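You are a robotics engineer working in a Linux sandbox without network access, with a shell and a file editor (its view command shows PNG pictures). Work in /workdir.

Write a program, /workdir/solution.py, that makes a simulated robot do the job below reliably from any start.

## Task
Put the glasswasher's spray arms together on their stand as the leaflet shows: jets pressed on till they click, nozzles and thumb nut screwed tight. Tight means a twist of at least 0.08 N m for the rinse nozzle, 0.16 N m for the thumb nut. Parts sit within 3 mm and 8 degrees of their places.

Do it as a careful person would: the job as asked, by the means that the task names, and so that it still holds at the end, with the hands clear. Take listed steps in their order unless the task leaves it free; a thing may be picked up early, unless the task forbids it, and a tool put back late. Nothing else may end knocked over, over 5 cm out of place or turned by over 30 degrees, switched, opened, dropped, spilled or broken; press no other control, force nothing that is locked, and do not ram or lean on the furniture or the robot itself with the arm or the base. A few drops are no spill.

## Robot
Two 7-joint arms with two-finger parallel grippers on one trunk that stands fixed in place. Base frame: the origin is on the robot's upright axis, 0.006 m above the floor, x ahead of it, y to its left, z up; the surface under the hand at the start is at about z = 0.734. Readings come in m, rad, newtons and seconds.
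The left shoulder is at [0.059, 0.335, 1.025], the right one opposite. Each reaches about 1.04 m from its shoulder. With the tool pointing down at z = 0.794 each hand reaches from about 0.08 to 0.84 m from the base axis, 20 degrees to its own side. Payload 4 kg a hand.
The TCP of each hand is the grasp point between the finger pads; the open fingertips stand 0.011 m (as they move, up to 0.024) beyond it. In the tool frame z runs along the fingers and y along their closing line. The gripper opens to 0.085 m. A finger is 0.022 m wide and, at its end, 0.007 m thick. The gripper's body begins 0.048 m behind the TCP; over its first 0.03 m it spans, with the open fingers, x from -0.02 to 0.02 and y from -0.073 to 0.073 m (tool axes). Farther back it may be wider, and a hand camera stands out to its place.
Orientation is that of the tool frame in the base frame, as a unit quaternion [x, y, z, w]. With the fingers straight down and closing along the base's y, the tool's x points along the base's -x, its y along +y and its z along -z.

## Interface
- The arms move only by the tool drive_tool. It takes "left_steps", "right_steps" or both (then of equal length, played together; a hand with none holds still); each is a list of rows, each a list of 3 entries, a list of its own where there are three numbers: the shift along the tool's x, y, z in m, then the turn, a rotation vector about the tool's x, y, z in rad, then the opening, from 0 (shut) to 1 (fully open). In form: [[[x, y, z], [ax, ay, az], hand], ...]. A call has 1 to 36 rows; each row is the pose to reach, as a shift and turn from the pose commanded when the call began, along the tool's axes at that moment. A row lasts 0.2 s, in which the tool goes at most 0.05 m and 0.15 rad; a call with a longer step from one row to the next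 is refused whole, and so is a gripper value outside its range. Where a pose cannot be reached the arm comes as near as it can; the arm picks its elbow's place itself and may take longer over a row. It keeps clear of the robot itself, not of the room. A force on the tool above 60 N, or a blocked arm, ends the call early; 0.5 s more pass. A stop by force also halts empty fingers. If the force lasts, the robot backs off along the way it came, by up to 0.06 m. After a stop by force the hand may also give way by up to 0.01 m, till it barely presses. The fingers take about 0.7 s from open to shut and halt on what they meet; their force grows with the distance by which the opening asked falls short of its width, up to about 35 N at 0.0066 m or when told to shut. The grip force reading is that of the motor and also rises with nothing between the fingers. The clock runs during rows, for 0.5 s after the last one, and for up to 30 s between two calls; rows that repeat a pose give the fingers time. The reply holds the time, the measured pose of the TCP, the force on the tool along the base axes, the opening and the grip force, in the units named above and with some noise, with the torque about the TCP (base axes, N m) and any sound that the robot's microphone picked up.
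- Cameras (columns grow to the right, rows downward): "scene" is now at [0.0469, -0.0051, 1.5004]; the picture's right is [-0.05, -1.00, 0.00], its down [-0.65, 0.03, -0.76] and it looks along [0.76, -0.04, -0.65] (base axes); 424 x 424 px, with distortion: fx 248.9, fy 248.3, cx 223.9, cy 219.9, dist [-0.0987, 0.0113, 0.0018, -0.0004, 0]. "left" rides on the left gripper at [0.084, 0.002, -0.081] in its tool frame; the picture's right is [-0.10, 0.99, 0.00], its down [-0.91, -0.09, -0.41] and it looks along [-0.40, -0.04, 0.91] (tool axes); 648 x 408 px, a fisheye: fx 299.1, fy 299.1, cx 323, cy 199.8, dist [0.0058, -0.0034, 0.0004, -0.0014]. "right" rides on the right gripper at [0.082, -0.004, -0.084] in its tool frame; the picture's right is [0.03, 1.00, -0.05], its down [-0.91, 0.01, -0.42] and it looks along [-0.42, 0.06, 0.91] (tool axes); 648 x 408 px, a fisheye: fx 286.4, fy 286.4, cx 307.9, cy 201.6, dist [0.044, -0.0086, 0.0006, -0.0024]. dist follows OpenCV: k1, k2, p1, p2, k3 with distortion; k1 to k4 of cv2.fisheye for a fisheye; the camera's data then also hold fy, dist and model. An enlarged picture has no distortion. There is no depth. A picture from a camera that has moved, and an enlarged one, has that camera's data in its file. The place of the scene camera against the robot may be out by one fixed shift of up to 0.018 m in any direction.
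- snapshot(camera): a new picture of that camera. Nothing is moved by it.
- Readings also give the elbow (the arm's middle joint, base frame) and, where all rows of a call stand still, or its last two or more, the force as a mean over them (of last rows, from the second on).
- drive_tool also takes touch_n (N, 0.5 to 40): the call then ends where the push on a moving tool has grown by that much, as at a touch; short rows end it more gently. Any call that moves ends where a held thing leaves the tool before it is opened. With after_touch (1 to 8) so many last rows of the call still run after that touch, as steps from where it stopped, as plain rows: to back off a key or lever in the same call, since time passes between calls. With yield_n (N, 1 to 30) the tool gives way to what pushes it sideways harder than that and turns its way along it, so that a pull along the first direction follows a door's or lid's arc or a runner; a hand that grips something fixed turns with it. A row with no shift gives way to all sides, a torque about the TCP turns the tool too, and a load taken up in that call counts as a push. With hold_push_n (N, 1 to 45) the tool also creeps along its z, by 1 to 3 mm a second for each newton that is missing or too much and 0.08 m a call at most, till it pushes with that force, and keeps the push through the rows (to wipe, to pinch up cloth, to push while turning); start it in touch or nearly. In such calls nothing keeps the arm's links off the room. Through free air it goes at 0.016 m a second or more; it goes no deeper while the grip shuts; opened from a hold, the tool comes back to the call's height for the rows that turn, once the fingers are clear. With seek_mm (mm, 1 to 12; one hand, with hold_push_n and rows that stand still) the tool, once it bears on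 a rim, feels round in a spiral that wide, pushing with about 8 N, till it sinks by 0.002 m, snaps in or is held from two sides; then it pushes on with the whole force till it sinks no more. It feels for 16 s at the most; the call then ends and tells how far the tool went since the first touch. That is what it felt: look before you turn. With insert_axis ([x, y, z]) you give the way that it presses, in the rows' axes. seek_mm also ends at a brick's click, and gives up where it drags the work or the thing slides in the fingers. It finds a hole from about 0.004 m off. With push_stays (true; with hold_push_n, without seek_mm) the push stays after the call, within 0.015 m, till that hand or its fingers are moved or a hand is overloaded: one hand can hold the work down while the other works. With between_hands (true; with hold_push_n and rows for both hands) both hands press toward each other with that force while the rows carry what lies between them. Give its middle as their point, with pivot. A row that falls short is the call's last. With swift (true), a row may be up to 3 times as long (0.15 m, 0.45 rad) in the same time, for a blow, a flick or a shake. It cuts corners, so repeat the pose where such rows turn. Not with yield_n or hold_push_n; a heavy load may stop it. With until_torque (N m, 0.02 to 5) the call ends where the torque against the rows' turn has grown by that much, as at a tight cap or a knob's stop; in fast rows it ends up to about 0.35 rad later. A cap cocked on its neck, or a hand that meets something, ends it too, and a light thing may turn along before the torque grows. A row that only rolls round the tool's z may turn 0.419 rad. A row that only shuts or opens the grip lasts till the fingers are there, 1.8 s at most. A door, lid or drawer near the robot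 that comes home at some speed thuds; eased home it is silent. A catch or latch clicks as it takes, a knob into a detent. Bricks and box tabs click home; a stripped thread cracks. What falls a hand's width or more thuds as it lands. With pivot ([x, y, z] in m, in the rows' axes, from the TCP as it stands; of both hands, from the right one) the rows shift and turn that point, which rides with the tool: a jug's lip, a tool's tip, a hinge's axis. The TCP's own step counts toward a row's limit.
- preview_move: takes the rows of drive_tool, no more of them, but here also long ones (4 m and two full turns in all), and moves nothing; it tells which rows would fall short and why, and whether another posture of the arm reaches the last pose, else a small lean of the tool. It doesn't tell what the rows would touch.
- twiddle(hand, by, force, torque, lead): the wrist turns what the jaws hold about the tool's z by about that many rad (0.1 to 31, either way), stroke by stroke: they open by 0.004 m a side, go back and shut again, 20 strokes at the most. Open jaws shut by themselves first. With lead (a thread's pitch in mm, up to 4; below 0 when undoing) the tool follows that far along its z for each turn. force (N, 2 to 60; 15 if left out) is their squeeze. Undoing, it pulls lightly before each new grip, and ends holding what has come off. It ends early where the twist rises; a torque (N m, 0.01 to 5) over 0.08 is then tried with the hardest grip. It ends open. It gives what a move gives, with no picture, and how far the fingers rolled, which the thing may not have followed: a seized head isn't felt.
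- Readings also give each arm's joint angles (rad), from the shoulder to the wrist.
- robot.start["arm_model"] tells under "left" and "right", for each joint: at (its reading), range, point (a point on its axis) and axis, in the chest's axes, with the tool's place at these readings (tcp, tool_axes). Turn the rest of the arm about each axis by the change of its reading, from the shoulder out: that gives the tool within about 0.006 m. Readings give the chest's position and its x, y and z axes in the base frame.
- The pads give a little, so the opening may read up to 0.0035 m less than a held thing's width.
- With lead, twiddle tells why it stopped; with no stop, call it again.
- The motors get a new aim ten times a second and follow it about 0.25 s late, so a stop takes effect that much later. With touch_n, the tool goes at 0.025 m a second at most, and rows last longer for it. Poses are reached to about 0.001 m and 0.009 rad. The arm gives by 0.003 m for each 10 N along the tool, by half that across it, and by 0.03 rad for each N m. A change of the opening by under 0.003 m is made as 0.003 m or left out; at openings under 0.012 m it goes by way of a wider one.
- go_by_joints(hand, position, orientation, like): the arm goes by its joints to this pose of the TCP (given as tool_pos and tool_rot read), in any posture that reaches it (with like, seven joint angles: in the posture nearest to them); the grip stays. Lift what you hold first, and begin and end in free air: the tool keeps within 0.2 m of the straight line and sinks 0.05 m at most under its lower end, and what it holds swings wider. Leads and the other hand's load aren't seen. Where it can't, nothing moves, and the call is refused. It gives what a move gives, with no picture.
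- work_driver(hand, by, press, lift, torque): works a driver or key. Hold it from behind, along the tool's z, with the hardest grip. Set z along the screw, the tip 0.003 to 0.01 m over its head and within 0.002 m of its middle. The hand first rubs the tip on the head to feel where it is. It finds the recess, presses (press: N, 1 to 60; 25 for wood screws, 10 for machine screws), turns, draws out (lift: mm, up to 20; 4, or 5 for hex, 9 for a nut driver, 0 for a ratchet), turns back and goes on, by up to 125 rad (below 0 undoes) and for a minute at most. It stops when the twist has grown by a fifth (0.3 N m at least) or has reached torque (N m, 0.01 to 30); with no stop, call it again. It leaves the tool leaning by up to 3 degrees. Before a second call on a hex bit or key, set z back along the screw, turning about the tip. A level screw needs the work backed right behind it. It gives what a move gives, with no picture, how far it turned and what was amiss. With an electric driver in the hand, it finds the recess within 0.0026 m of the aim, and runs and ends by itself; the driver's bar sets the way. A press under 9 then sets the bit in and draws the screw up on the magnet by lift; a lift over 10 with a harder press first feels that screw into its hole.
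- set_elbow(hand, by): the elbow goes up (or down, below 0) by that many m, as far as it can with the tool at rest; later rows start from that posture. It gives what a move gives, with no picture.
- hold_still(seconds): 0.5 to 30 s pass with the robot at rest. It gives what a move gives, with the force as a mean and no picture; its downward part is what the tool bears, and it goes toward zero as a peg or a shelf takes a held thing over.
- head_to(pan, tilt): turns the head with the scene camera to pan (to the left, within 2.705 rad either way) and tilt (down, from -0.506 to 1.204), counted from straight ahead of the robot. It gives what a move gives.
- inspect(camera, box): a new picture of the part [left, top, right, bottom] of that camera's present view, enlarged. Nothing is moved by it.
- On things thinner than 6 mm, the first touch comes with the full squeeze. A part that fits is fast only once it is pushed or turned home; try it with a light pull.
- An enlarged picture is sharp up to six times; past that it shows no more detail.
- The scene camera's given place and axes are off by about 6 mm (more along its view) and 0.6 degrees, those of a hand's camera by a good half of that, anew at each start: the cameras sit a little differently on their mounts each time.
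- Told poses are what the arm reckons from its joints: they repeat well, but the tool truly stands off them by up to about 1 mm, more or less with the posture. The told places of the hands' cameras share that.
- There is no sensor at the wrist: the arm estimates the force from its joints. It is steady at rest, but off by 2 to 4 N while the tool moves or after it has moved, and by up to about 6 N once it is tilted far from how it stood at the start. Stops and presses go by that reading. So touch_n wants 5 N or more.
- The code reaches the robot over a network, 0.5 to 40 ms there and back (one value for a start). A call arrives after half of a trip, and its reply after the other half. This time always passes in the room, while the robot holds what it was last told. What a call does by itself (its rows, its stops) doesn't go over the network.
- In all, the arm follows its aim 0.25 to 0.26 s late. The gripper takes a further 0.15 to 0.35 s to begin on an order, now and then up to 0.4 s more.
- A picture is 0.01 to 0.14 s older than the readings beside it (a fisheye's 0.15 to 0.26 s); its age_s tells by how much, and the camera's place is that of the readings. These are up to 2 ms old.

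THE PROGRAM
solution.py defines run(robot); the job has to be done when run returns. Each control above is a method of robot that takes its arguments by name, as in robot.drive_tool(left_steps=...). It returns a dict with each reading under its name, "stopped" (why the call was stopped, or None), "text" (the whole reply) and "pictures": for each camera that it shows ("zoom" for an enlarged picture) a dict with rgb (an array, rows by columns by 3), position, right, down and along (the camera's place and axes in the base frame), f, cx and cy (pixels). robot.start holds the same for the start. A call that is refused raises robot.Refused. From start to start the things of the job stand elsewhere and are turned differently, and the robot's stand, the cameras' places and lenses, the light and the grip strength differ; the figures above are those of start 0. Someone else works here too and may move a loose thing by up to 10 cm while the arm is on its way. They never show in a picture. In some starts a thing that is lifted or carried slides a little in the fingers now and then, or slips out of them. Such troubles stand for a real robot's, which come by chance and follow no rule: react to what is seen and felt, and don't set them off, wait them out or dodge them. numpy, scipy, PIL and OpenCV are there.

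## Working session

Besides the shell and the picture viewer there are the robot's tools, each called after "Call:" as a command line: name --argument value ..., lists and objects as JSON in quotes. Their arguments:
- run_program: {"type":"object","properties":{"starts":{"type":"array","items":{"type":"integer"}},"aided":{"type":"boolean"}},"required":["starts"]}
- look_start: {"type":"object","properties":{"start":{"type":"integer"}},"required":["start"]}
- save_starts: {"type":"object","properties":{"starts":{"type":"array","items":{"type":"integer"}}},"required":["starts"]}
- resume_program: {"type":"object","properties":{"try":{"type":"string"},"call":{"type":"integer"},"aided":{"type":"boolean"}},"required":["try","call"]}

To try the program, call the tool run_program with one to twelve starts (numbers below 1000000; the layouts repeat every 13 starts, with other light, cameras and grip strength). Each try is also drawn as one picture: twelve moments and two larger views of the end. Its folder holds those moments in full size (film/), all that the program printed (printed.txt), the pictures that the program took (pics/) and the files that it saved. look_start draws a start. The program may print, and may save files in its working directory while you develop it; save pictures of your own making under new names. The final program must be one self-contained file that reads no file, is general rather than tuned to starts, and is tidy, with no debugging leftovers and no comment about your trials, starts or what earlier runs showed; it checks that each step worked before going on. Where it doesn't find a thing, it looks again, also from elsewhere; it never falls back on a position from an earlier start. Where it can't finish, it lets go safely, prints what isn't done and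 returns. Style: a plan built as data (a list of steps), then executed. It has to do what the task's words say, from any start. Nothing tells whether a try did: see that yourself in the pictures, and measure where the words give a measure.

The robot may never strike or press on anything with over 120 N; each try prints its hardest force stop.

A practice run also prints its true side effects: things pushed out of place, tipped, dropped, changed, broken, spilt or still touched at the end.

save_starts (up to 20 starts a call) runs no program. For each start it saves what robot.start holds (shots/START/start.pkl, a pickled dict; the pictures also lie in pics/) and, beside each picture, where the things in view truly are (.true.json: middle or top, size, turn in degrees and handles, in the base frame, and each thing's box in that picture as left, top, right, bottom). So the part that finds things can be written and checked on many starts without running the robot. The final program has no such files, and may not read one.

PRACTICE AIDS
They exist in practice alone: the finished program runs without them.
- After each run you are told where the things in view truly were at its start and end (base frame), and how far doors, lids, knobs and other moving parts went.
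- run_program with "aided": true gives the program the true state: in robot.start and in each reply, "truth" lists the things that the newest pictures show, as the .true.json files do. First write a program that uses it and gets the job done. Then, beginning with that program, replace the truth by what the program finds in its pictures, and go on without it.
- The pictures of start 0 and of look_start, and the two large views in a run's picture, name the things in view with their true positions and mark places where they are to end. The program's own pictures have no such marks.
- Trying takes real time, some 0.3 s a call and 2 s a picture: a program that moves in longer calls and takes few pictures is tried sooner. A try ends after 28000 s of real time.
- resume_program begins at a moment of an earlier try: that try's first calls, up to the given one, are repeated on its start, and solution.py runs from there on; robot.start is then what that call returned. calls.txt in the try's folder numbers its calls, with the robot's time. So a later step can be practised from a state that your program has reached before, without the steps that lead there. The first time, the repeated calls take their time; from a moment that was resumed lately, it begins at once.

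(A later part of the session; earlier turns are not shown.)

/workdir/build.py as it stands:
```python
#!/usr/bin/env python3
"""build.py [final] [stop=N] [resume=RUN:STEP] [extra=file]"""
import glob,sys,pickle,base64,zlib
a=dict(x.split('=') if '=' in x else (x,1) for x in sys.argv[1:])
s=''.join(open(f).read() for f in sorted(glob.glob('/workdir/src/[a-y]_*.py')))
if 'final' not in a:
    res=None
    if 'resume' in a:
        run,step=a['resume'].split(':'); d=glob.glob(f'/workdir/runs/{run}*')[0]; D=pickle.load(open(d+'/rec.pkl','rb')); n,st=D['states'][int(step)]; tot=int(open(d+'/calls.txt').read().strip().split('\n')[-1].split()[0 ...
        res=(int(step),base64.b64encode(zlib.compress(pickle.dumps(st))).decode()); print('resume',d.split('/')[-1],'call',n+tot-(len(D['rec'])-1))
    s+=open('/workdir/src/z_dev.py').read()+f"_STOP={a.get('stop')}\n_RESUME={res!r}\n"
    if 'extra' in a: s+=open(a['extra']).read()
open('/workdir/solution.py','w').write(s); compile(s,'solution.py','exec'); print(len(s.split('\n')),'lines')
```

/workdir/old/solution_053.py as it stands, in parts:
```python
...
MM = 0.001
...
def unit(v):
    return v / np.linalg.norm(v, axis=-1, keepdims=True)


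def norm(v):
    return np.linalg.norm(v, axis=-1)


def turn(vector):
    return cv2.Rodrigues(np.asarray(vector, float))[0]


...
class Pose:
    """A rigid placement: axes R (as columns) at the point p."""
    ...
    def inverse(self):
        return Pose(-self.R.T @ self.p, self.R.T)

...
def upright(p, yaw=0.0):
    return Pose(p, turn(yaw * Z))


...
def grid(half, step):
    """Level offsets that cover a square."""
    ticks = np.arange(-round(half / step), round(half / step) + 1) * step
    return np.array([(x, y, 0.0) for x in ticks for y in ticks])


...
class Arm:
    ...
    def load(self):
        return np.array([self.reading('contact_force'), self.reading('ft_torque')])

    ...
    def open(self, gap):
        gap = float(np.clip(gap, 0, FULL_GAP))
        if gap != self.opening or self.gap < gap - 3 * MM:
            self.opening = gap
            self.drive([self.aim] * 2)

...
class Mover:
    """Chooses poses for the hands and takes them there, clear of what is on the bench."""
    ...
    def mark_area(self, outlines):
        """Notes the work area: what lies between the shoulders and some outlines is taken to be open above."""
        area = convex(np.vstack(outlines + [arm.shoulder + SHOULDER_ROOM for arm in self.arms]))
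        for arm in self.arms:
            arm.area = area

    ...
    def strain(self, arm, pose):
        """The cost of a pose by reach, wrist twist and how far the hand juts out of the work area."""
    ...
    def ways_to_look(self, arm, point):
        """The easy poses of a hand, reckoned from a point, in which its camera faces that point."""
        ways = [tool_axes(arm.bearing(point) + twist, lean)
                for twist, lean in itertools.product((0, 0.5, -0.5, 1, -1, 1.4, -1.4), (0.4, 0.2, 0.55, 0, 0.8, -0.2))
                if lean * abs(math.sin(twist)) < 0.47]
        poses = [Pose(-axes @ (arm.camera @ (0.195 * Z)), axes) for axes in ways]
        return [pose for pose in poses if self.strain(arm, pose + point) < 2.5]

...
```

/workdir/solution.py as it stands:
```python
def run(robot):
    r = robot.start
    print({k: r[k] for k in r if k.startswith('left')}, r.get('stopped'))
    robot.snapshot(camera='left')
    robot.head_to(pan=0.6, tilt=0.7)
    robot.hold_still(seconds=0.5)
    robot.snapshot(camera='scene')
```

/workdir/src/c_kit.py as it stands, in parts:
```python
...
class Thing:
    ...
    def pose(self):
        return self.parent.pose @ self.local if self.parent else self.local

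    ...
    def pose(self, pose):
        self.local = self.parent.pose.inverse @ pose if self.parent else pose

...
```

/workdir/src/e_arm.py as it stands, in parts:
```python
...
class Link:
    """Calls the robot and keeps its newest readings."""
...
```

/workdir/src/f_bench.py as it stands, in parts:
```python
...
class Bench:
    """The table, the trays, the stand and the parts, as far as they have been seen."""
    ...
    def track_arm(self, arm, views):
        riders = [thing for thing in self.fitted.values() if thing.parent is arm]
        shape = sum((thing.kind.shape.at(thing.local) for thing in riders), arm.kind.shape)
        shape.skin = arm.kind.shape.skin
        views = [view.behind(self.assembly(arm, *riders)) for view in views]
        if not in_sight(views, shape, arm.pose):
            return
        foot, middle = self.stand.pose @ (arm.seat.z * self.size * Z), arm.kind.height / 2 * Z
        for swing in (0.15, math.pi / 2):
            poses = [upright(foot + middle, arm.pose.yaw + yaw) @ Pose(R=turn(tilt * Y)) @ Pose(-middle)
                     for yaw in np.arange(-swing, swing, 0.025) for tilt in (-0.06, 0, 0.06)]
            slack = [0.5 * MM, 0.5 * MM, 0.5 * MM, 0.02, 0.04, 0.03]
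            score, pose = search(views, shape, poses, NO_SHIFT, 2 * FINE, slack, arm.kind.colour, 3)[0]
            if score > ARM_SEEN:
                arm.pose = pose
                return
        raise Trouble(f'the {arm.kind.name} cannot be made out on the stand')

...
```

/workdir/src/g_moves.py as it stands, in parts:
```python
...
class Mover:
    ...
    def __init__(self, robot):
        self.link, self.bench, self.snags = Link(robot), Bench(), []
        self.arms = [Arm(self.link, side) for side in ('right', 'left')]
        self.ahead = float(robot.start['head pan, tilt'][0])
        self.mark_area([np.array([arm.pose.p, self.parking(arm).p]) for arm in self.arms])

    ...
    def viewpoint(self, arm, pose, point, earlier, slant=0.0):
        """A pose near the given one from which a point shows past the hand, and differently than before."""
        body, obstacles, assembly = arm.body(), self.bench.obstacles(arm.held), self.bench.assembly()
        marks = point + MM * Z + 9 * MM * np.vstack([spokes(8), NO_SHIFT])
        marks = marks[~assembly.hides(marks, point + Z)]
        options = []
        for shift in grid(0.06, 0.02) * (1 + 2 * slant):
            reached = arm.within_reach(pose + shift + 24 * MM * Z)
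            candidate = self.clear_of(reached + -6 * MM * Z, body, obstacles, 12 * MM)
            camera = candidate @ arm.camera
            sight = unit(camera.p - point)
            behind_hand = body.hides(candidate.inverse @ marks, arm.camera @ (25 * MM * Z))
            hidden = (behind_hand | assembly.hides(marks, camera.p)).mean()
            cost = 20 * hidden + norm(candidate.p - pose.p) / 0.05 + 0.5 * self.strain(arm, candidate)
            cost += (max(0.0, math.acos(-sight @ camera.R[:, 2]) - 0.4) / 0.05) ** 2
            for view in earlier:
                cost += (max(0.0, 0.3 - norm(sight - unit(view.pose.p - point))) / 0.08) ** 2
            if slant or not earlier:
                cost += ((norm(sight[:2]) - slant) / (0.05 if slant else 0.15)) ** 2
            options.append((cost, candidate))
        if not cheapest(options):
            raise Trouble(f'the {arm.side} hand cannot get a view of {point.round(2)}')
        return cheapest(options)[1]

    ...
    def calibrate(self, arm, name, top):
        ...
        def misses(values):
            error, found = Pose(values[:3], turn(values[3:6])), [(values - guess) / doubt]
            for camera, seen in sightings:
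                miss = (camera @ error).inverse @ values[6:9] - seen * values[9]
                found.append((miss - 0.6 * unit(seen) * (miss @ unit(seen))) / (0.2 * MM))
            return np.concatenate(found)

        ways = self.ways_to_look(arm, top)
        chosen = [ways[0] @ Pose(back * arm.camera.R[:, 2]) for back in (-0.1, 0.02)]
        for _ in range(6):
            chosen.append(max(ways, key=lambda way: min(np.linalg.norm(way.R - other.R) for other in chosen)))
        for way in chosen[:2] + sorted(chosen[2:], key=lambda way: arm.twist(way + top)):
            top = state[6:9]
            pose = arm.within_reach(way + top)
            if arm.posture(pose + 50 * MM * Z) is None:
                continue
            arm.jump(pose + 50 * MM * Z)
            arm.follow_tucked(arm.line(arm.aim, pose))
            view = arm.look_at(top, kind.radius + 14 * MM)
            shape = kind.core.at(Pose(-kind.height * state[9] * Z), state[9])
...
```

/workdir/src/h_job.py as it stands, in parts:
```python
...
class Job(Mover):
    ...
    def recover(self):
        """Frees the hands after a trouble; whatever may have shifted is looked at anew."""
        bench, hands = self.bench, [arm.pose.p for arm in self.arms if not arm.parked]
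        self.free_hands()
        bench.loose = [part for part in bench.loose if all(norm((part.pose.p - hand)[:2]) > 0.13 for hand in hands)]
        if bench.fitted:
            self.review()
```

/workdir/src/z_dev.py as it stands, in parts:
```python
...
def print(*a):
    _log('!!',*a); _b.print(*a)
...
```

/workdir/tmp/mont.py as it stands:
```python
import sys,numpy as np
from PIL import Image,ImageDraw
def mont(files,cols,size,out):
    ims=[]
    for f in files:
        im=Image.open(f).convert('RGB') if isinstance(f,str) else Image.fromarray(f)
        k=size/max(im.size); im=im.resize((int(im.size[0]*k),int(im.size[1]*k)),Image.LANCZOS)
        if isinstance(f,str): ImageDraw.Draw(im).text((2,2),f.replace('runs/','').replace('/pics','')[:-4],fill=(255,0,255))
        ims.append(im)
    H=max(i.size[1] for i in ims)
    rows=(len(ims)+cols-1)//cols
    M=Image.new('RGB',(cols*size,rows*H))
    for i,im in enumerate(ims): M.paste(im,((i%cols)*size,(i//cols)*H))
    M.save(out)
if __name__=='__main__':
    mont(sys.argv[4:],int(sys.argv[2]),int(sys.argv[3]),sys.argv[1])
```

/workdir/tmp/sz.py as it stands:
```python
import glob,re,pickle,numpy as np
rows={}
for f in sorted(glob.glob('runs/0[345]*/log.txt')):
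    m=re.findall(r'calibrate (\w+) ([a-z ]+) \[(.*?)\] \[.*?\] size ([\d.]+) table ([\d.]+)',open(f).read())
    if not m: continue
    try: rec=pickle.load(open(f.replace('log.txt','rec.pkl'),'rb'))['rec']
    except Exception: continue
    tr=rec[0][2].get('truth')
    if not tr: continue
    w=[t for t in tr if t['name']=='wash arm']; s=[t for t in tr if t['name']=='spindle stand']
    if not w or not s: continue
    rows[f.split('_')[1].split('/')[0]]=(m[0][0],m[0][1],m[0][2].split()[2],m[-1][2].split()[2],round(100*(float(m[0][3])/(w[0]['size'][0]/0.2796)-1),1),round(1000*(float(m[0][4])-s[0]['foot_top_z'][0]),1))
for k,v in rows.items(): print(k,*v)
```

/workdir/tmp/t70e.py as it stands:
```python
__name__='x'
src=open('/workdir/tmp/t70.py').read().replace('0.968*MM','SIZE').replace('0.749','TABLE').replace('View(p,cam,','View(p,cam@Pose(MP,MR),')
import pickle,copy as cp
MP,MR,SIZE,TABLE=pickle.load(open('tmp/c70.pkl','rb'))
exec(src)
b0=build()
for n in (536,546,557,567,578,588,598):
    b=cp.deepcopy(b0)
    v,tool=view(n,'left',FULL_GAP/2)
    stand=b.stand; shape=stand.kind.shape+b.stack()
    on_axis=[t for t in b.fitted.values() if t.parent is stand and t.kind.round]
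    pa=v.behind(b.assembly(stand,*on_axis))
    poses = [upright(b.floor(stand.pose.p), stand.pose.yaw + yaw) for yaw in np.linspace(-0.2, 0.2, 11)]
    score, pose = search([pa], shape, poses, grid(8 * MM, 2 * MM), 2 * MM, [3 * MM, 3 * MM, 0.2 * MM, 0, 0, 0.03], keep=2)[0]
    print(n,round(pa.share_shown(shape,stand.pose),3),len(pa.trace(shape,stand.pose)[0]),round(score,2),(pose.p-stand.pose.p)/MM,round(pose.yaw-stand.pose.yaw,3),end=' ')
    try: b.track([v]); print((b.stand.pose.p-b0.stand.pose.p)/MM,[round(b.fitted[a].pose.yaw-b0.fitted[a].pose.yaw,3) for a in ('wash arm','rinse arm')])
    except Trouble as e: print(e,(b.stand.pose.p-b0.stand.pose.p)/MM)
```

```bash
cd /workdir && ls runs | tail -2 && P=runs/056_start66/pics && python3 tmp/mont.py tmp/m66.png 2 640 $P/*.png
```

```text
055_start66
056_start66
```

View /workdir/tmp/m66.png

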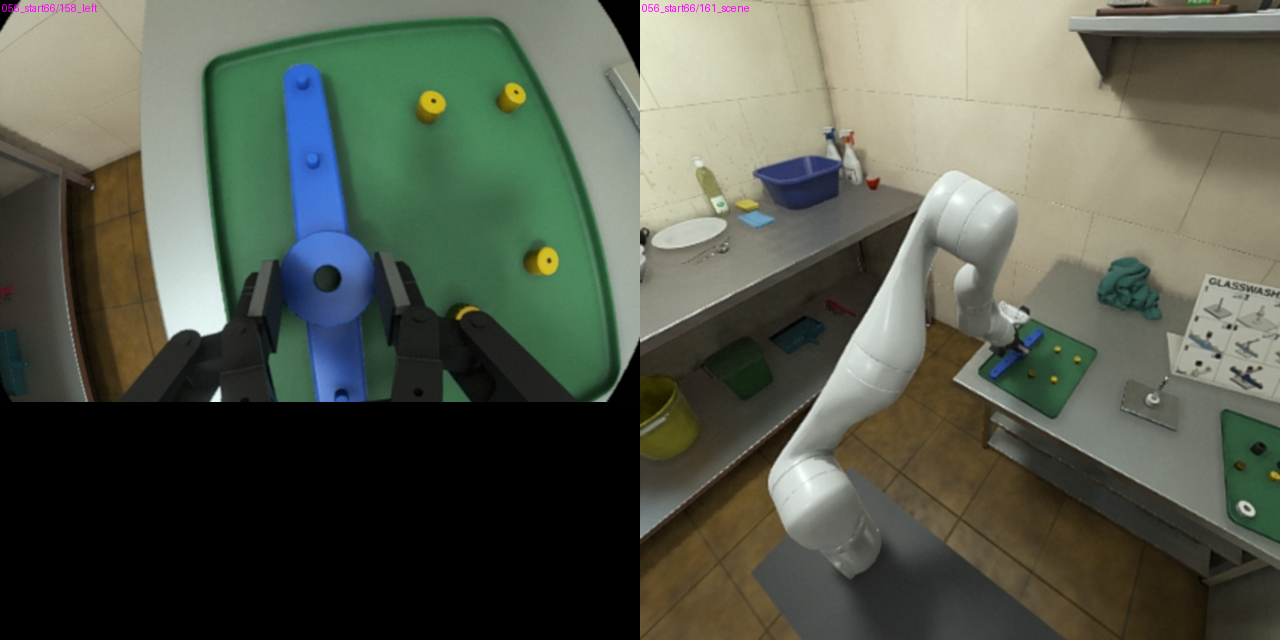

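Call:
resume_program --try "053_start66" --call 128

```text
start 66: the program ran to its end; ended at 218 s after 4 calls; force stops 0; side effects: spray wash arm is still touched; picture: runs/057_start66/film.png
truly, at the start (base frame, m): spindle stand middle [0.724, -0.079, 0.812], turned -85.0 degrees; bearing bush middle [0.556, -0.306, 0.759], turned 52.0 degrees; wash arm middle [0.679, 0.3, 0.765], turned 169.0 degrees; spacer sleeve middle [0.727, -0.329, 0.767], turned -76.0 degrees; rinse arm middle [0.694, -0.472, 0.763], turned -172.0 degrees; bearing bush middle [0.554, -0.382, 0.759], turned -163.0 degrees; wash jet middle [0.763, 0.207, 0.761], turned -121.0 degrees; wash jet middle [0.671, -0.36, 0.761], turned -62.0 degrees; wash jet middle [0.648, 0.17, 0.761], turned 170.0 degrees; wash jet middle [0.758, 0.141, 0.761], turned 121.0 degrees; rinse nozzle middle [0.658, -0.294, 0.762], turned -162.0 degrees; rinse nozzle middle [0.633, 0.232, 0.762], turned -63.0 degrees; thumb nut middle [0.717, -0.388, 0.762], turned -127.0 degrees; parts tray middle [0.694, 0.234, 0.756], turned -94.0 degrees
truly, at the end (base frame, m): spindle stand middle [0.724, -0.079, 0.812], turned -85.0 degrees; bearing bush middle [0.556, -0.306, 0.759], turned 52.0 degrees; wash arm middle [0.679, 0.3, 0.786], turned 169.0 degrees; spacer sleeve middle [0.727, -0.329, 0.767], turned -76.0 degrees; rinse arm middle [0.694, -0.472, 0.763], turned -172.0 degrees; bearing bush middle [0.724, -0.079, 0.775], turned -145.0 degrees; wash jet middle [0.763, 0.207, 0.761], turned -121.0 degrees; wash jet middle [0.671, -0.36, 0.761], turned -62.0 degrees; wash jet middle [0.648, 0.17, 0.761], turned 170.0 degrees; wash jet middle [0.758, 0.141, 0.761], turned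 121.0 degrees; rinse nozzle middle [0.658, -0.294, 0.762], turned -162.0 degrees; rinse nozzle middle [0.633, 0.232, 0.762], turned -63.0 degrees; thumb nut middle [0.717, -0.388, 0.762], turned -127.0 degrees; parts tray middle [0.694, 0.234, 0.756], turned -94.0 degrees
{'left_tool_pos': [0.6702, 0.3017, 0.7984], 'left_tool_rot': [0.942, -0.093, 0.322, 0.033], 'left_contact_force': [-1.2, -0.8, -2.5], 'left_ft_torque': [0.21, -0.3, 0.05], 'left_finger_gap': 0.044, 'left_gripper_force': 40.7, 'left_joint angles': [0.236, 0.791, 0.379, 1.95, -2.155, 0.429, 2.217], 'left_elbow': [0.3542, 0.2649, 1.3189], "left joints allow a turn about the tool's z of": [2.269, -6.283]} None
```

```bash
cd /workdir && cp old/solution_053.py solution.py && cat > tmp/cov.py <<'EOF'
exec(open('/workdir/tmp/dev.py').read())
st=pickle.load(open('shots/70/start.pkl','rb'))
class R: start=st
m=Mover(R); arm=m.arms[0]
trays=[upright([0.699,0.314,.75],0)@(grid(1,1)[[0,2,8,6]]*[.15,.135,0]),upright([0.692,-0.314,.75],0)@(grid(1,1)[[0,2,8,6]]*[.15,.135,0])]
m.mark_area(trays)
top=np.array([0.593,-0.321,0.767])
ways=m.ways_to_look(arm,top)
rng=np.random.default_rng(1)
def trial(shifts,k,bias):
    chosen=[ways[0]@Pose(arm.camera.R@s) for s in shifts]
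    for _ in range(6): chosen.append(max(ways,key=lambda way:min(np.linalg.norm(way.R-o.R) for o in chosen)))
    out=[]
    for _ in range(20):
        me=Pose(rng.normal(0,3*MM,3),turn(rng.normal(0,.005,3))); S=[]
        for w in chosen:
            cam=(w+top)@arm.mount; seen=((cam+rng.normal(0,.25*MM,3))@me).inverse@top
            S.append((cam,seen/(1+bias*norm(seen)+rng.normal(0,.003))))
        guess=np.r_[np.zeros(6),top,1.0]; doubt=np.r_[[3*MM]*3,[0.005]*3,0.01,0.01,0.015,0.06]
        def misses(values):
            error, found = Pose(values[:3], turn(values[3:6])), [(values - guess) / doubt]
            for camera, seen in S:
                miss = (camera @ error).inverse @ values[6:9] - seen * values[9]
                found.append((miss - k * unit(seen) * (miss @ unit(seen))) / (0.2 * MM))
            return np.concatenate(found)
        s=least_squares(misses,guess,x_scale=doubt,loss='soft_l1').x
        out.append([100*(s[9]-1),1000*(s[2]-me.p[2]),1000*(s[8]-top[2])])
    return np.mean(out,0).round(2),np.std(out,0).round(2),[round(m.strain(arm,w+top),1) for w in chosen[:len(shifts)]]
base=[[0,0,-.1],[0,0,.02]]
for name,sh in [('old',base),('back',base+[[0,.1,-.05]]),('back far',[[0,.13,-.1],[0,0,.02]]),('sides',[[-.1,0,-.08],[.1,0,-.08],[0,0,.02]]),('sides back',[[-.08,.06,-.07],[.08,.06,-.07],[0,0,.02]]),('4',base+[[-.08,.08,-.06],[.08,.08,-.06]])]:
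    for k in (.6,.85): print(name,k,*trial(np.array(sh),k,.07))
EOF
python3 tmp/cov.py
```

```text
old 0.6 [ 3.13 -3.37  0.03] [0.66 1.23 0.39] [0.0, 0.0]
old 0.85 [ 2.47 -1.94 -0.08] [0.84 1.85 0.41] [0.0, 0.0]
back 0.6 [ 1.98 -0.96 -0.01] [0.29 0.72 0.32] [0.0, 0.0, 3.1]
back 0.85 [ 1.53 -0.04 -0.  ] [0.28 0.62 0.34] [0.0, 0.0, 3.1]
back far 0.6 [ 2.8  -2.81  0.18] [0.48 1.07 0.37] [2.7, 0.0]
back far 0.85 [ 2.02 -0.89 -0.09] [0.59 1.32 0.34] [2.7, 0.0]
sides 0.6 [ 1.86 -0.79  0.09] [0.27 0.65 0.32] [0.0, np.float64(0.5), 0.0]
sides 0.85 [ 1.68 -0.27  0.08] [0.29 0.6  0.38] [0.0, np.float64(0.5), 0.0]
sides back 0.6 [ 1.85 -0.62 -0.07] [0.24 0.59 0.27] [0.1, 0.3, 0.0]
sides back 0.85 [ 1.82 -0.39 -0.11] [0.27 0.72 0.32] [0.1, 0.3, 0.0]
4 0.6 [ 1.89 -0.67 -0.  ] [0.21 0.43 0.2 ] [0.0, 0.0, 0.7, 1.3]
4 0.85 [ 1.69 -0.27  0.08] [0.21 0.45 0.32] [0.0, 0.0, 0.7, 1.3]
```

```bash
cd /workdir && cat tmp/ed.py && diff -rq src old/src_053; python3 - <<'EOF'
def ed(f,a,b):
    s=open(f).read(); assert s.count(a)==1,(f,a,s.count(a)); open(f,'w').write(s.replace(a,b))
g='src/g_moves.py'
ed(g,"""        chosen = [ways[0] @ Pose(back * arm.camera.R[:, 2]) for back in (-0.1, 0.02)]
""","""        chosen = [ways[0] @ Pose(back * arm.camera.R[:, 2]) for back in (-0.1, 0.02)]
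        askance = [ways[0] @ Pose(arm.camera.R @ [aside, 0.04, -0.06]) for aside in (-0.09, 0.09)]
        chosen += [way for way in askance if self.strain(arm, way + top) < 2.5]
""")
ed(g,"(miss - 0.6 * unit(seen)","(miss - 0.8 * unit(seen)")
ed(g,"        self.link, self.bench, self.snags = Link(robot), Bench(), []\n","        self.link, self.bench, self.snags, self.dead_ends = Link(robot), Bench(), [], []\n")
ed(g,"""            for view in earlier:
                cost += (max(0.0, 0.3""","""            cost += sum(3 for place in self.dead_ends if norm(place - candidate.p) < 25 * MM)
            for view in earlier:
                cost += (max(0.0, 0.3""")
h='src/h_job.py'
ed(h,'''whatever may have shifted is looked at anew."""
        bench, hands = self.bench, [arm.pose.p for arm in self.arms if not arm.parked]
''','''whatever may have shifted is looked at anew, and from elsewhere."""
        bench, hands = self.bench, [arm.pose.p for arm in self.arms if not arm.parked]
        self.dead_ends += hands
''')
ed('src/f_bench.py',"slack = [0.5 * MM, 0.5 * MM, 0.5 * MM, 0.02, 0.04, 0.03]","slack = [1.5 * MM, 0.5 * MM, 0.5 * MM, 0.02, 0.04, 0.03]")
EOF
python3 tmp/t70e.py
```

```text
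def ed(f,*pairs):
    f='/workdir/src/'+f.removesuffix('.py')+'.py'; s=open(f).read()
    for a,b in zip(pairs[::2],pairs[1::2]):
        assert s.count(a)==1,(f,s.count(a),a); s=s.replace(a,b)
    open(f,'w').write(s)
def fn(f,name,new):
    """replace a def (any indent) by new text"""
    import re
    f='/workdir/src/'+f.removesuffix('.py')+'.py'; L=open(f).read().split('\n')
    i=[k for k,l in enumerate(L) if re.match(r'\s*def '+name+r'\(',l)]; assert len(i)==1,(name,i); i=i[0]
    ind=len(L[i])-len(L[i].lstrip()); j=i+1
    while j<len(L) and (not L[j].strip() or len(L[j])-len(L[j].lstrip())>ind): j+=1
    while not L[j-1].strip(): j-=1
    L[i:j]=new.strip('\n').split('\n') if new.strip() else []
    if not new.strip():
        while i<len(L) and not L[i].strip() and not L[i-1].strip() and (ind or not L[i-2].strip()): del L[i]
    open(f,'w').write('\n'.join(L))
536 0.103 59 0.44 [-3.5145 -1.9599  0.3264] -0.042 [0. 0. 0.] [0.036, -0.024]
546 0.105 60 0.49 [-4.3094 -1.6729  0.3354] 0.008 [0. 0. 0.] [0.036, -0.04]
557 0.11 63 0.53 [-4.8331 -1.3226  0.3353] 0.02 [0. 0. 0.] [0.034, -0.034]
567 0.105 60 0.48 [-3.7555 -0.6654  0.334 ] -0.003 [0. 0. 0.] [0.035, -0.031]
578 0.11 63 0.48 [-4.9864 -1.1799  0.3354] 0.018 [0. 0. 0.] [0.036, -0.036]
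588 0.111 63 0.42 [-3.9217 -1.3245  0.3336] -0.004 [0. 0. 0.] [0.034, -0.041]
598 0.115 66 0.5 [-6.0091 -3.6781  0.3347] 0.024 [0. 0. 0.] [0.037, -0.044]
```

```bash
cd /workdir && grep -c "askance" src/g_moves.py && grep -c dead_ends src/g_moves.py src/h_job.py && ./build.py stop=2 && tail -3 solution.py | cut -c1-150
```

```text
2
src/g_moves.py:2
src/h_job.py:1
2476 lines
    if save: _pk.dump(dict(rec=_D['rec'],states=_D.get('states'),resume=_RESUME),open('rec.pkl','wb'))
_STOP=2
_RESUME=None
```

Call:
run_program --starts '[70,5,31,13,61,19,58,53,22,7]' --aided true

```text
start 70: the program ran to its end; ended at 126 s after 78 calls; force stops 0; side effects: none; picture: runs/058_start70/film.png
truly, at the start (base frame, m): spindle stand middle [0.715, 0.01, 0.815], turned -116.0 degrees; bearing bush middle [0.744, -0.304, 0.76], turned -177.0 degrees; wash arm middle [0.693, 0.401, 0.766], turned -179.0 degrees; spacer sleeve middle [0.743, -0.249, 0.768], turned -36.0 degrees; rinse arm middle [0.671, -0.402, 0.764], turned 179.0 degrees; bearing bush middle [0.593, -0.321, 0.76], turned 163.0 degrees; wash jet middle [0.766, 0.305, 0.762], turned -108.0 degrees; wash jet middle [0.668, 0.269, 0.762], turned 126.0 degrees; wash jet middle [0.648, 0.228, 0.762], turned 131.0 degrees; wash jet middle [0.661, -0.328, 0.762], turned 23.0 degrees; rinse nozzle middle [0.681, -0.227, 0.764], turned -7.0 degrees; rinse nozzle middle [0.758, 0.2, 0.764], turned -11.0 degrees; thumb nut middle [0.57, -0.215, 0.763], turned -39.0 degrees; parts tray middle [0.699, 0.314, 0.757], turned -88.0 degrees; parts tray middle [0.692, -0.314, 0.757], turned -92.0 degrees
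truly, at the end (base frame, m): spindle stand middle [0.715, 0.01, 0.815], turned -116.0 degrees; bearing bush middle [0.744, -0.304, 0.76], turned -177.0 degrees; wash arm middle [0.693, 0.401, 0.766], turned -179.0 degrees; spacer sleeve middle [0.743, -0.249, 0.768], turned -36.0 degrees; rinse arm middle [0.671, -0.402, 0.764], turned 179.0 degrees; bearing bush middle [0.593, -0.321, 0.76], turned 163.0 degrees; wash jet middle [0.766, 0.305, 0.762], turned -108.0 degrees; wash jet middle [0.668, 0.269, 0.762], turned 126.0 degrees; wash jet middle [0.648, 0.228, 0.762], turned 131.0 degrees; wash jet middle [0.661, -0.328, 0.762], turned 23.0 degrees; rinse nozzle middle [0.681, -0.227, 0.764], turned -7.0 degrees; rinse nozzle middle [0.758, 0.2, 0.764], turned -11.0 degrees; thumb nut middle [0.57, -0.215, 0.763], turned -39.0 degrees; parts tray middle [0.699, 0.314, 0.757], turned -88.0 degrees
calibrate the hand cameras: the sleeve is not where it was seen

start 5: the program ran to its end; ended at 120 s after 71 calls; force stops 0; side effects: none; picture: runs/058_start5/film.png
truly, at the start (base frame, m): spindle stand middle [0.715, 0.01, 0.815], turned -116.0 degrees; bearing bush middle [0.744, -0.304, 0.76], turned -177.0 degrees; wash arm middle [0.693, 0.401, 0.766], turned -179.0 degrees; spacer sleeve middle [0.743, -0.249, 0.768], turned -36.0 degrees; rinse arm middle [0.671, -0.402, 0.764], turned 179.0 degrees; bearing bush middle [0.593, -0.321, 0.76], turned 163.0 degrees; wash jet middle [0.766, 0.305, 0.762], turned -108.0 degrees; wash jet middle [0.668, 0.269, 0.762], turned 126.0 degrees; wash jet middle [0.648, 0.228, 0.762], turned 131.0 degrees; wash jet middle [0.661, -0.328, 0.762], turned 23.0 degrees; rinse nozzle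 middle [0.681, -0.227, 0.764], turned -7.0 degrees; rinse nozzle middle [0.758, 0.2, 0.764], turned -11.0 degrees; thumb nut middle [0.57, -0.215, 0.763], turned -39.0 degrees; parts tray middle [0.692, -0.314, 0.757], turned -92.0 degrees
truly, at the end (base frame, m): spindle stand middle [0.715, 0.01, 0.815], turned -116.0 degrees; bearing bush middle [0.744, -0.304, 0.76], turned -177.0 degrees; wash arm middle [0.693, 0.401, 0.766], turned -179.0 degrees; spacer sleeve middle [0.743, -0.249, 0.768], turned -36.0 degrees; rinse arm middle [0.671, -0.402, 0.764], turned 179.0 degrees; bearing bush middle [0.593, -0.321, 0.76], turned 163.0 degrees; wash jet middle [0.766, 0.305, 0.762], turned -108.0 degrees; wash jet middle [0.668, 0.269, 0.762], turned 126.0 degrees; wash jet middle [0.648, 0.228, 0.762], turned 131.0 degrees; wash jet middle [0.661, -0.328, 0.762], turned 23.0 degrees; rinse nozzle middle [0.681, -0.227, 0.764], turned -7.0 degrees; rinse nozzle middle [0.758, 0.2, 0.764], turned -11.0 degrees; thumb nut middle [0.57, -0.215, 0.763], turned -39.0 degrees; parts tray middle [0.699, 0.314, 0.757], turned -88.0 degrees

start 31: the program ran to its end; ended at 119 s after 71 calls; force stops 0; side effects: none; picture: runs/058_start31/film.png
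truly, at the start (base frame, m): spindle stand middle [0.715, 0.01, 0.815], turned -116.0 degrees; bearing bush middle [0.744, -0.304, 0.76], turned -177.0 degrees; wash arm middle [0.693, 0.401, 0.766], turned -179.0 degrees; spacer sleeve middle [0.743, -0.249, 0.768], turned -36.0 degrees; rinse arm middle [0.671, -0.402, 0.764], turned 179.0 degrees; bearing bush middle [0.593, -0.321, 0.76], turned 163.0 degrees; wash jet middle [0.766, 0.305, 0.762], turned -108.0 degrees; wash jet middle [0.668, 0.269, 0.762], turned 126.0 degrees; wash jet middle [0.648, 0.228, 0.762], turned 131.0 degrees; wash jet middle [0.661, -0.328, 0.762], turned 23.0 degrees; rinse nozzle middle [0.681, -0.227, 0.764], turned -7.0 degrees; rinse nozzle middle [0.758, 0.2, 0.764], turned -11.0 degrees; thumb nut middle [0.57, -0.215, 0.763], turned -39.0 degrees; parts tray middle [0.692, -0.314, 0.757], turned -92.0 degrees; parts tray middle [0.699, 0.314, 0.757], turned -88.0 degrees
truly, at the end (base frame, m): spindle stand middle [0.715, 0.01, 0.815], turned -116.0 degrees; bearing bush middle [0.744, -0.304, 0.76], turned -177.0 degrees; wash arm middle [0.693, 0.401, 0.766], turned -179.0 degrees; spacer sleeve middle [0.743, -0.249, 0.768], turned -36.0 degrees; rinse arm middle [0.671, -0.402, 0.764], turned 179.0 degrees; bearing bush middle [0.593, -0.321, 0.76], turned 163.0 degrees; wash jet middle [0.766, 0.305, 0.762], turned -108.0 degrees; wash jet middle [0.668, 0.269, 0.762], turned 126.0 degrees; wash jet middle [0.648, 0.228, 0.762], turned 131.0 degrees; wash jet middle [0.661, -0.328, 0.762], turned 23.0 degrees; rinse nozzle middle [0.681, -0.227, 0.764], turned -7.0 degrees; rinse nozzle middle [0.758, 0.2, 0.764], turned -11.0 degrees; thumb nut middle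 [0.57, -0.215, 0.763], turned -39.0 degrees; parts tray middle [0.699, 0.314, 0.757], turned -88.0 degrees

start 13: the program ran to its end; ended at 118 s after 71 calls; force stops 0; side effects: none; picture: runs/058_start13/film.png
truly, at the start (base frame, m): spindle stand middle [0.729, -0.067, 0.806], turned -69.0 degrees; bearing bush middle [0.573, -0.329, 0.745], turned -89.0 degrees; wash arm middle [0.743, 0.354, 0.752], turned -10.0 degrees; spacer sleeve middle [0.744, -0.363, 0.754], turned 157.0 degrees; rinse arm middle [0.677, -0.484, 0.749], turned -16.0 degrees; bearing bush middle [0.548, -0.384, 0.745], turned 11.0 degrees; wash jet middle [0.791, 0.259, 0.747], turned 75.0 degrees; wash jet middle [0.689, 0.273, 0.747], turned -137.0 degrees; wash jet middle [0.675, 0.203, 0.747], turned 87.0 degrees; wash jet middle [0.776, 0.178, 0.747], turned 176.0 degrees; rinse nozzle middle [0.655, -0.345, 0.749], turned 145.0 degrees; rinse nozzle middle [0.632, -0.388, 0.749], turned -6.0 degrees; thumb nut middle [0.718, -0.422, 0.748], turned -159.0 degrees; parts tray middle [0.736, 0.269, 0.741], turned -93.0 degrees; parts tray middle [0.673, -0.405, 0.741], turned -95.0 degrees
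truly, at the end (base frame, m): spindle stand middle [0.729, -0.067, 0.806], turned -69.0 degrees; bearing bush middle [0.573, -0.329, 0.745], turned -89.0 degrees; wash arm middle [0.743, 0.354, 0.752], turned -10.0 degrees; spacer sleeve middle [0.744, -0.363, 0.754], turned 157.0 degrees; rinse arm middle [0.677, -0.484, 0.749], turned -16.0 degrees; bearing bush middle [0.548, -0.384, 0.745], turned 11.0 degrees; wash jet middle [0.791, 0.259, 0.747], turned 75.0 degrees; wash jet middle [0.689, 0.273, 0.747], turned -137.0 degrees; wash jet middle [0.675, 0.203, 0.747], turned 87.0 degrees; wash jet middle [0.776, 0.178, 0.747], turned 176.0 degrees; rinse nozzle middle [0.655, -0.345, 0.749], turned 145.0 degrees; rinse nozzle middle [0.632, -0.388, 0.749], turned -6.0 degrees; thumb nut middle [0.718, -0.422, 0.748], turned -159.0 degrees; parts tray middle [0.736, 0.269, 0.741], turned -93.0 degrees; parts tray middle [0.673, -0.405, 0.741], turned -95.0 degrees

start 61: the program ran to its end; ended at 64 s after 37 calls; force stops 0; side effects: none; picture: runs/058_start61/film.png
truly, at the start (base frame, m): spindle stand middle [0.568, -0.441, 0.808], turned -153.0 degrees; bearing bush middle [0.308, -0.529, 0.75], turned -92.0 degrees; wash arm middle [0.836, -0.176, 0.757], turned 126.0 degrees; spacer sleeve middle [0.421, -0.673, 0.758], turned 140.0 degrees; rinse arm middle [0.277, -0.725, 0.754], turned 141.0 degrees; bearing bush middle [0.248, -0.599, 0.75], turned 55.0 degrees; wash jet middle [0.761, -0.234, 0.752], turned -30.0 degrees; wash jet middle [0.713, -0.27, 0.752], turned -96.0 degrees; wash jet middle [0.759, -0.307, 0.752], turned 161.0 degrees; rinse nozzle middle [0.347, -0.596, 0.754], turned -46.0 degrees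; rinse nozzle middle [0.338, -0.653, 0.754], turned 2.0 degrees; thumb nut middle [0.373, -0.692, 0.753], turned 158.0 degrees; parts tray middle [0.334, -0.679, 0.746], turned -131.0 degrees; glasswasher arm set leaflet middle [0.653, -0.775, 0.872], turned -134.0 degrees
truly, at the end (base frame, m): spindle stand middle [0.568, -0.441, 0.808], turned -153.0 degrees; bearing bush middle [0.308, -0.529, 0.75], turned -92.0 degrees; wash arm middle [0.836, -0.176, 0.757], turned 126.0 degrees; spacer sleeve middle [0.421, -0.673, 0.758], turned 140.0 degrees; rinse arm middle [0.277, -0.725, 0.754], turned 141.0 degrees; bearing bush middle [0.248, -0.599, 0.75], turned 55.0 degrees; wash jet middle [0.713, -0.27, 0.752], turned -96.0 degrees; wash jet middle [0.759, -0.307, 0.752], turned 161.0 degrees; rinse nozzle middle [0.347, -0.596, 0.754], turned -46.0 degrees; rinse nozzle middle [0.338, -0.653, 0.754], turned 2.0 degrees; thumb nut middle [0.373, -0.692, 0.753], turned 158.0 degrees; parts tray middle [0.334, -0.679, 0.746], turned -131.0 degrees; glasswasher arm set leaflet middle [0.653, -0.775, 0.872], turned -134.0 degrees

start 19: the program ran to its end; ended at 131 s after 74 calls; force stops 0; side effects: none; picture: runs/058_start19/film.png
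truly, at the start (base frame, m): spindle stand middle [0.721, -0.096, 0.812], turned -104.0 degrees; bearing bush middle [0.608, -0.265, 0.755], turned 136.0 degrees; wash arm middle [0.745, 0.321, 0.761], turned 177.0 degrees; spacer sleeve middle [0.779, -0.279, 0.763], turned 143.0 degrees; rinse arm middle [0.702, -0.455, 0.759], turned -17.0 degrees; bearing bush middle [0.574, -0.344, 0.755], turned 22.0 degrees; wash jet middle [0.776, 0.183, 0.757], turned 38.0 degrees; wash jet middle [0.68, 0.204, 0.757], turned 150.0 degrees; wash jet middle [0.648, 0.143, 0.757], turned -47.0 degrees; wash jet middle [0.79, 0.132, 0.757], turned -93.0 degrees; rinse nozzle middle [0.652, -0.301, 0.758], turned 34.0 degrees; rinse nozzle middle [0.667, -0.366, 0.758], turned -19.0 degrees; thumb nut middle [0.734, -0.371, 0.758], turned 137.0 degrees; parts tray middle [0.731, 0.22, 0.751], turned -101.0 degrees; parts tray middle [0.695, -0.382, 0.751], turned -97.0 degrees
truly, at the end (base frame, m): spindle stand middle [0.721, -0.096, 0.812], turned -104.0 degrees; bearing bush middle [0.608, -0.265, 0.755], turned 136.0 degrees; wash arm middle [0.745, 0.321, 0.761], turned 177.0 degrees; spacer sleeve middle [0.779, -0.279, 0.763], turned 143.0 degrees; rinse arm middle [0.702, -0.455, 0.759], turned -17.0 degrees; bearing bush middle [0.574, -0.344, 0.755], turned 22.0 degrees; wash jet middle [0.776, 0.183, 0.757], turned 38.0 degrees; wash jet middle [0.68, 0.204, 0.757], turned 150.0 degrees; wash jet middle [0.648, 0.143, 0.757], turned -47.0 degrees; wash jet middle [0.79, 0.132, 0.757], turned -93.0 degrees; rinse nozzle middle [0.652, -0.301, 0.758], turned 34.0 degrees; rinse nozzle middle [0.667, -0.366, 0.758], turned -19.0 degrees; thumb nut middle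 [0.734, -0.371, 0.758], turned 137.0 degrees; parts tray middle [0.695, -0.382, 0.751], turned -97.0 degrees; glasswasher arm set leaflet middle [1.037, -0.29, 0.877], turned -91.0 degrees

start 58: the program ran to its end; ended at 128 s after 74 calls; force stops 0; side effects: none; picture: runs/058_start58/film.png
truly, at the start (base frame, m): spindle stand middle [0.721, -0.096, 0.812], turned -104.0 degrees; bearing bush middle [0.608, -0.265, 0.755], turned 136.0 degrees; wash arm middle [0.745, 0.321, 0.761], turned 177.0 degrees; spacer sleeve middle [0.779, -0.279, 0.763], turned 143.0 degrees; rinse arm middle [0.702, -0.455, 0.759], turned -17.0 degrees; bearing bush middle [0.574, -0.344, 0.755], turned 22.0 degrees; wash jet middle [0.776, 0.183, 0.757], turned 38.0 degrees; wash jet middle [0.68, 0.204, 0.757], turned 150.0 degrees; wash jet middle [0.648, 0.143, 0.757], turned -47.0 degrees; wash jet middle [0.79, 0.132, 0.757], turned -93.0 degrees; rinse nozzle middle [0.652, -0.301, 0.758], turned 34.0 degrees; rinse nozzle middle [0.667, -0.366, 0.758], turned -19.0 degrees; thumb nut middle [0.734, -0.371, 0.758], turned 137.0 degrees; parts tray middle [0.695, -0.382, 0.751], turned -97.0 degrees
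truly, at the end (base frame, m): spindle stand middle [0.721, -0.096, 0.812], turned -104.0 degrees; bearing bush middle [0.608, -0.265, 0.755], turned 136.0 degrees; wash arm middle [0.745, 0.321, 0.761], turned 177.0 degrees; spacer sleeve middle [0.779, -0.279, 0.763], turned 143.0 degrees; rinse arm middle [0.702, -0.455, 0.759], turned -17.0 degrees; bearing bush middle [0.574, -0.344, 0.755], turned 22.0 degrees; wash jet middle [0.776, 0.183, 0.757], turned 38.0 degrees; wash jet middle [0.68, 0.204, 0.757], turned 150.0 degrees; wash jet middle [0.648, 0.143, 0.757], turned -47.0 degrees; wash jet middle [0.79, 0.132, 0.757], turned -93.0 degrees; rinse nozzle middle [0.652, -0.301, 0.758], turned 34.0 degrees; rinse nozzle middle [0.667, -0.366, 0.758], turned -19.0 degrees; thumb nut middle [0.734, -0.371, 0.758], turned 137.0 degrees; parts tray middle [0.695, -0.382, 0.751], turned -97.0 degrees; glasswasher arm set leaflet middle [1.037, -0.29, 0.877], turned -91.0 degrees

start 53: the program ran to its end; ended at 122 s after 71 calls; force stops 0; side effects: none; picture: runs/058_start53/film.png
truly, at the start (base frame, m): spindle stand middle [0.724, -0.079, 0.812], turned -85.0 degrees; bearing bush middle [0.556, -0.307, 0.759], turned 52.0 degrees; wash arm middle [0.679, 0.3, 0.765], turned 169.0 degrees; spacer sleeve middle [0.727, -0.329, 0.767], turned -76.0 degrees; rinse arm middle [0.694, -0.472, 0.763], turned -172.0 degrees; bearing bush middle [0.554, -0.382, 0.759], turned -163.0 degrees; wash jet middle [0.763, 0.207, 0.761], turned -121.0 degrees; wash jet middle [0.671, -0.36, 0.761], turned -62.0 degrees; wash jet middle [0.648, 0.17, 0.761], turned 170.0 degrees; wash jet middle [0.758, 0.141, 0.761], turned 121.0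 degrees; rinse nozzle middle [0.658, -0.294, 0.762], turned -162.0 degrees; rinse nozzle middle [0.633, 0.232, 0.762], turned -63.0 degrees; thumb nut middle [0.717, -0.388, 0.762], turned -127.0 degrees; parts tray middle [0.68, -0.388, 0.756], turned -84.0 degrees; parts tray middle [0.694, 0.234, 0.756], turned -94.0 degrees
truly, at the end (base frame, m): spindle stand middle [0.724, -0.079, 0.812], turned -85.0 degrees; bearing bush middle [0.556, -0.307, 0.759], turned 52.0 degrees; wash arm middle [0.679, 0.3, 0.765], turned 169.0 degrees; spacer sleeve middle [0.727, -0.329, 0.767], turned -76.0 degrees; rinse arm middle [0.694, -0.472, 0.763], turned -172.0 degrees; bearing bush middle [0.554, -0.382, 0.759], turned -163.0 degrees; wash jet middle [0.763, 0.207, 0.761], turned -121.0 degrees; wash jet middle [0.671, -0.36, 0.761], turned -62.0 degrees; wash jet middle [0.648, 0.17, 0.761], turned 170.0 degrees; wash jet middle [0.758, 0.141, 0.761], turned 121.0 degrees; rinse nozzle middle [0.658, -0.294, 0.762], turned -162.0 degrees; rinse nozzle middle [0.633, 0.232, 0.762], turned -63.0 degrees; thumb nut middle [0.717, -0.388, 0.762], turned -127.0 degrees; parts tray middle [0.68, -0.388, 0.756], turned -84.0 degrees

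start 22: the program ran to its end; ended at 65 s after 37 calls; force stops 0; side effects: none; picture: runs/058_start22/film.png
truly, at the start (base frame, m): spindle stand middle [0.568, -0.441, 0.808], turned -153.0 degrees; bearing bush middle [0.308, -0.529, 0.75], turned -92.0 degrees; wash arm middle [0.836, -0.176, 0.757], turned 126.0 degrees; spacer sleeve middle [0.421, -0.673, 0.758], turned 140.0 degrees; rinse arm middle [0.277, -0.725, 0.754], turned 141.0 degrees; bearing bush middle [0.248, -0.599, 0.75], turned 55.0 degrees; wash jet middle [0.835, -0.283, 0.752], turned -44.0 degrees; wash jet middle [0.761, -0.234, 0.752], turned -30.0 degrees; wash jet middle [0.759, -0.307, 0.752], turned 161.0 degrees; rinse nozzle middle [0.347, -0.596, 0.754], turned -46.0 degrees; rinse nozzle middle [0.338, -0.653, 0.754], turned 2.0 degrees; thumb nut middle [0.373, -0.692, 0.753], turned 158.0 degrees; parts tray middle [0.334, -0.679, 0.746], turned -131.0 degrees
truly, at the end (base frame, m): spindle stand middle [0.568, -0.441, 0.808], turned -153.0 degrees; bearing bush middle [0.308, -0.529, 0.75], turned -92.0 degrees; wash arm middle [0.836, -0.176, 0.757], turned 126.0 degrees; spacer sleeve middle [0.421, -0.673, 0.758], turned 140.0 degrees; rinse arm middle [0.277, -0.725, 0.754], turned 141.0 degrees; bearing bush middle [0.248, -0.599, 0.75], turned 55.0 degrees; wash jet middle [0.835, -0.283, 0.752], turned -44.0 degrees; wash jet middle [0.761, -0.234, 0.752], turned -30.0 degrees; rinse nozzle middle [0.347, -0.596, 0.754], turned -46.0 degrees; rinse nozzle middle [0.338, -0.653, 0.754], turned 2.0 degrees; thumb nut middle [0.373, -0.692, 0.753], turned 158.0 degrees; parts tray middle [0.334, -0.679, 0.746], turned -131.0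 degrees; glasswasher arm set leaflet middle [0.653, -0.775, 0.872], turned -134.0 degrees

start 7: the program ran to its end; ended at 126 s after 74 calls; force stops 0; side effects: none; picture: runs/058_start7/film.png
truly, at the start (base frame, m): spindle stand middle [0.725, -0.052, 0.813], turned -127.0 degrees; bearing bush middle [0.593, -0.318, 0.752], turned 69.0 degrees; wash arm middle [0.654, 0.292, 0.759], turned 14.0 degrees; spacer sleeve middle [0.749, -0.329, 0.761], turned 24.0 degrees; rinse arm middle [0.706, -0.442, 0.756], turned -170.0 degrees; bearing bush middle [0.613, -0.408, 0.752], turned 134.0 degrees; wash jet middle [0.751, 0.182, 0.754], turned -77.0 degrees; wash jet middle [0.637, 0.196, 0.754], turned 175.0 degrees; wash jet middle [0.67, 0.144, 0.754], turned -168.0 degrees; wash jet middle [0.752, 0.136, 0.754], turned 82.0 degrees; rinse nozzle middle [0.657, -0.314, 0.756], turned -36.0 degrees; rinse nozzle middle [0.673, -0.393, 0.756], turned -6.0 degrees; thumb nut middle [0.755, -0.387, 0.755], turned -107.0 degrees; parts tray middle [0.711, -0.389, 0.748], turned -87.0 degrees; parts tray middle [0.684, 0.206, 0.748], turned -71.0 degrees
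truly, at the end (base frame, m): spindle stand middle [0.725, -0.052, 0.813], turned -127.0 degrees; bearing bush middle [0.593, -0.318, 0.752], turned 69.0 degrees; wash arm middle [0.654, 0.292, 0.759], turned 14.0 degrees; spacer sleeve middle [0.749, -0.329, 0.761], turned 24.0 degrees; rinse arm middle [0.706, -0.442, 0.756], turned -170.0 degrees; bearing bush middle [0.613, -0.408, 0.752], turned 134.0 degrees; wash jet middle [0.751, 0.182, 0.754], turned -77.0 degrees; wash jet middle [0.637, 0.196, 0.754], turned 175.0 degrees; wash jet middle [0.67, 0.144, 0.754], turned -168.0 degrees; wash jet middle [0.752, 0.136, 0.754], turned 82.0 degrees; rinse nozzle middle [0.657, -0.314, 0.756], turned -36.0 degrees; rinse nozzle middle [0.673, -0.393, 0.756], turned -6.0 degrees; thumb nut middle [0.755, -0.387, 0.755], turned -107.0 degrees; parts tray middle [0.711, -0.389, 0.748], turned -87.0 degrees; glasswasher arm set leaflet middle [1.008, -0.246, 0.873], turned -89.0 degrees
```

```bash
cd /workdir; sed "s#runs/0\[345\]\*#runs/058*#" tmp/sz.py | python3; grep -h "search calibrate" runs/058*/log.txt | tr -d '[]' | awk '{print $3}' | sort -n | head -8 | tr '\n' ' '; echo; grep -v "^ #" runs/058_start70/log.txt | cut -c1-140 | head -50
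```

```text
start13 right bush -0.0 -3.8 -0.1 -0.5
start19 left jet 3.5 1.4 -0.0 -1.2
start22 right bush -8.3 -8.3 -0.0 -0.6
start31 right bush -2.4 4.4 0.3 1.5
start5 right bush 2.9 6.3 -0.0 0.7
start53 left wash arm 7.0 -1.2 -0.2 0.0
start58 left jet 3.4 -3.3 -0.0 -0.3
start61 right bush -1.6 -1.6 0.1 0.1
start7 left wash arm 9.7 -1.0 -0.2 0.7
start70 right bush 3.0 1.5 0.2 0.3
0.04 0.74 0.75 0.79 0.79 0.79 0.80 0.80 
== 0 find the trays  (call 0, t 0, cpu 0, wall 0)
== 1 calibrate the hand cameras  (call 4, t 16, cpu 1, wall 15)
    outline_tray [690 -314 755] [323 280]
    candidates white r=15 0.77 0.70
    candidates blue r=23 0.36 0.32
    candidates black r=12 0.73 0.16
    candidates yellow r=8 0.58 0.37
    candidates white r=16 0.78 0.73
    candidates blue r=25 0.32 0.02
    candidates black r=13 0.74 0.17
    candidates yellow r=9 0.62 0.57
    candidates white r=17 0.78 0.72
    candidates blue r=27 0.26 0.25
    candidates black r=14 0.72 0.20
    candidates yellow r=10 0.61 0.60
      search calibrate [0.75 0.75 0.75 0.75]
      search calibrate [0.90 0.90 0.89 0.86]
      search calibrate [0.94 0.94 0.94 0.94]
      search calibrate [0.89 0.87 0.87 0.79]
      search calibrate [0.93 0.93 0.93 0.93]
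      search calibrate [0.84 0.82 0.82 0.82]
      search calibrate [0.90 0.89 0.89 0.89]
      search calibrate [0.92 0.92 0.92 0.92]
      search calibrate [0.88 0.87 0.87 0.87]
      search calibrate [0.90 0.90 0.90 0.90]
    calibrate right bush [1.3 2.9 3.0] [0.02 -0.41 -0.34] size 0.9709 table 0.7493
    outline_tray [701 312 764] [272 314]
    candidates white r=16 0.07 0.06
    candidates blue r=24 0.70 0.13
    candidates black r=12 0.59 0.00
    candidates yellow r=9 0.65 0.60
      search calibrate [0.04 0.03 0.03 0.02]
!! calibrate the hand cameras: the sleeve is not where it was seen
    outline_tray [701 312 764] [273 314]
    candidates white r=16 0.12 0.08
    candidates blue r=24 0.73 0.07
    candidates black r=12 0.33 0.24
    candidates yellow r=9 0.64 0.59
      search calibrate [0.96 0.96 0.96 0.95]
      search calibrate [0.93 0.93 0.93 0.93]
      search calibrate [0.87 0.87 0.87 0.87]
      search calibrate [0.88 0.88 0.88 0.88]
      search calibrate [0.89 0.89 0.89 0.89]
      search calibrate [0.88 0.88 0.88 0.88]
      search calibrate [0.88 0.88 0.88 0.88]
      search calibrate [0.97 0.97 0.96 0.96]
      search calibrate [0.93 0.93 0.93 0.92]
    calibrate left wash arm [-0.2 -1.4 1.5] [-0.07 -0.25 0.14] size 0.9709 table 0.7493
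== end (call 78, t 126, cpu 7, wall 132)
```

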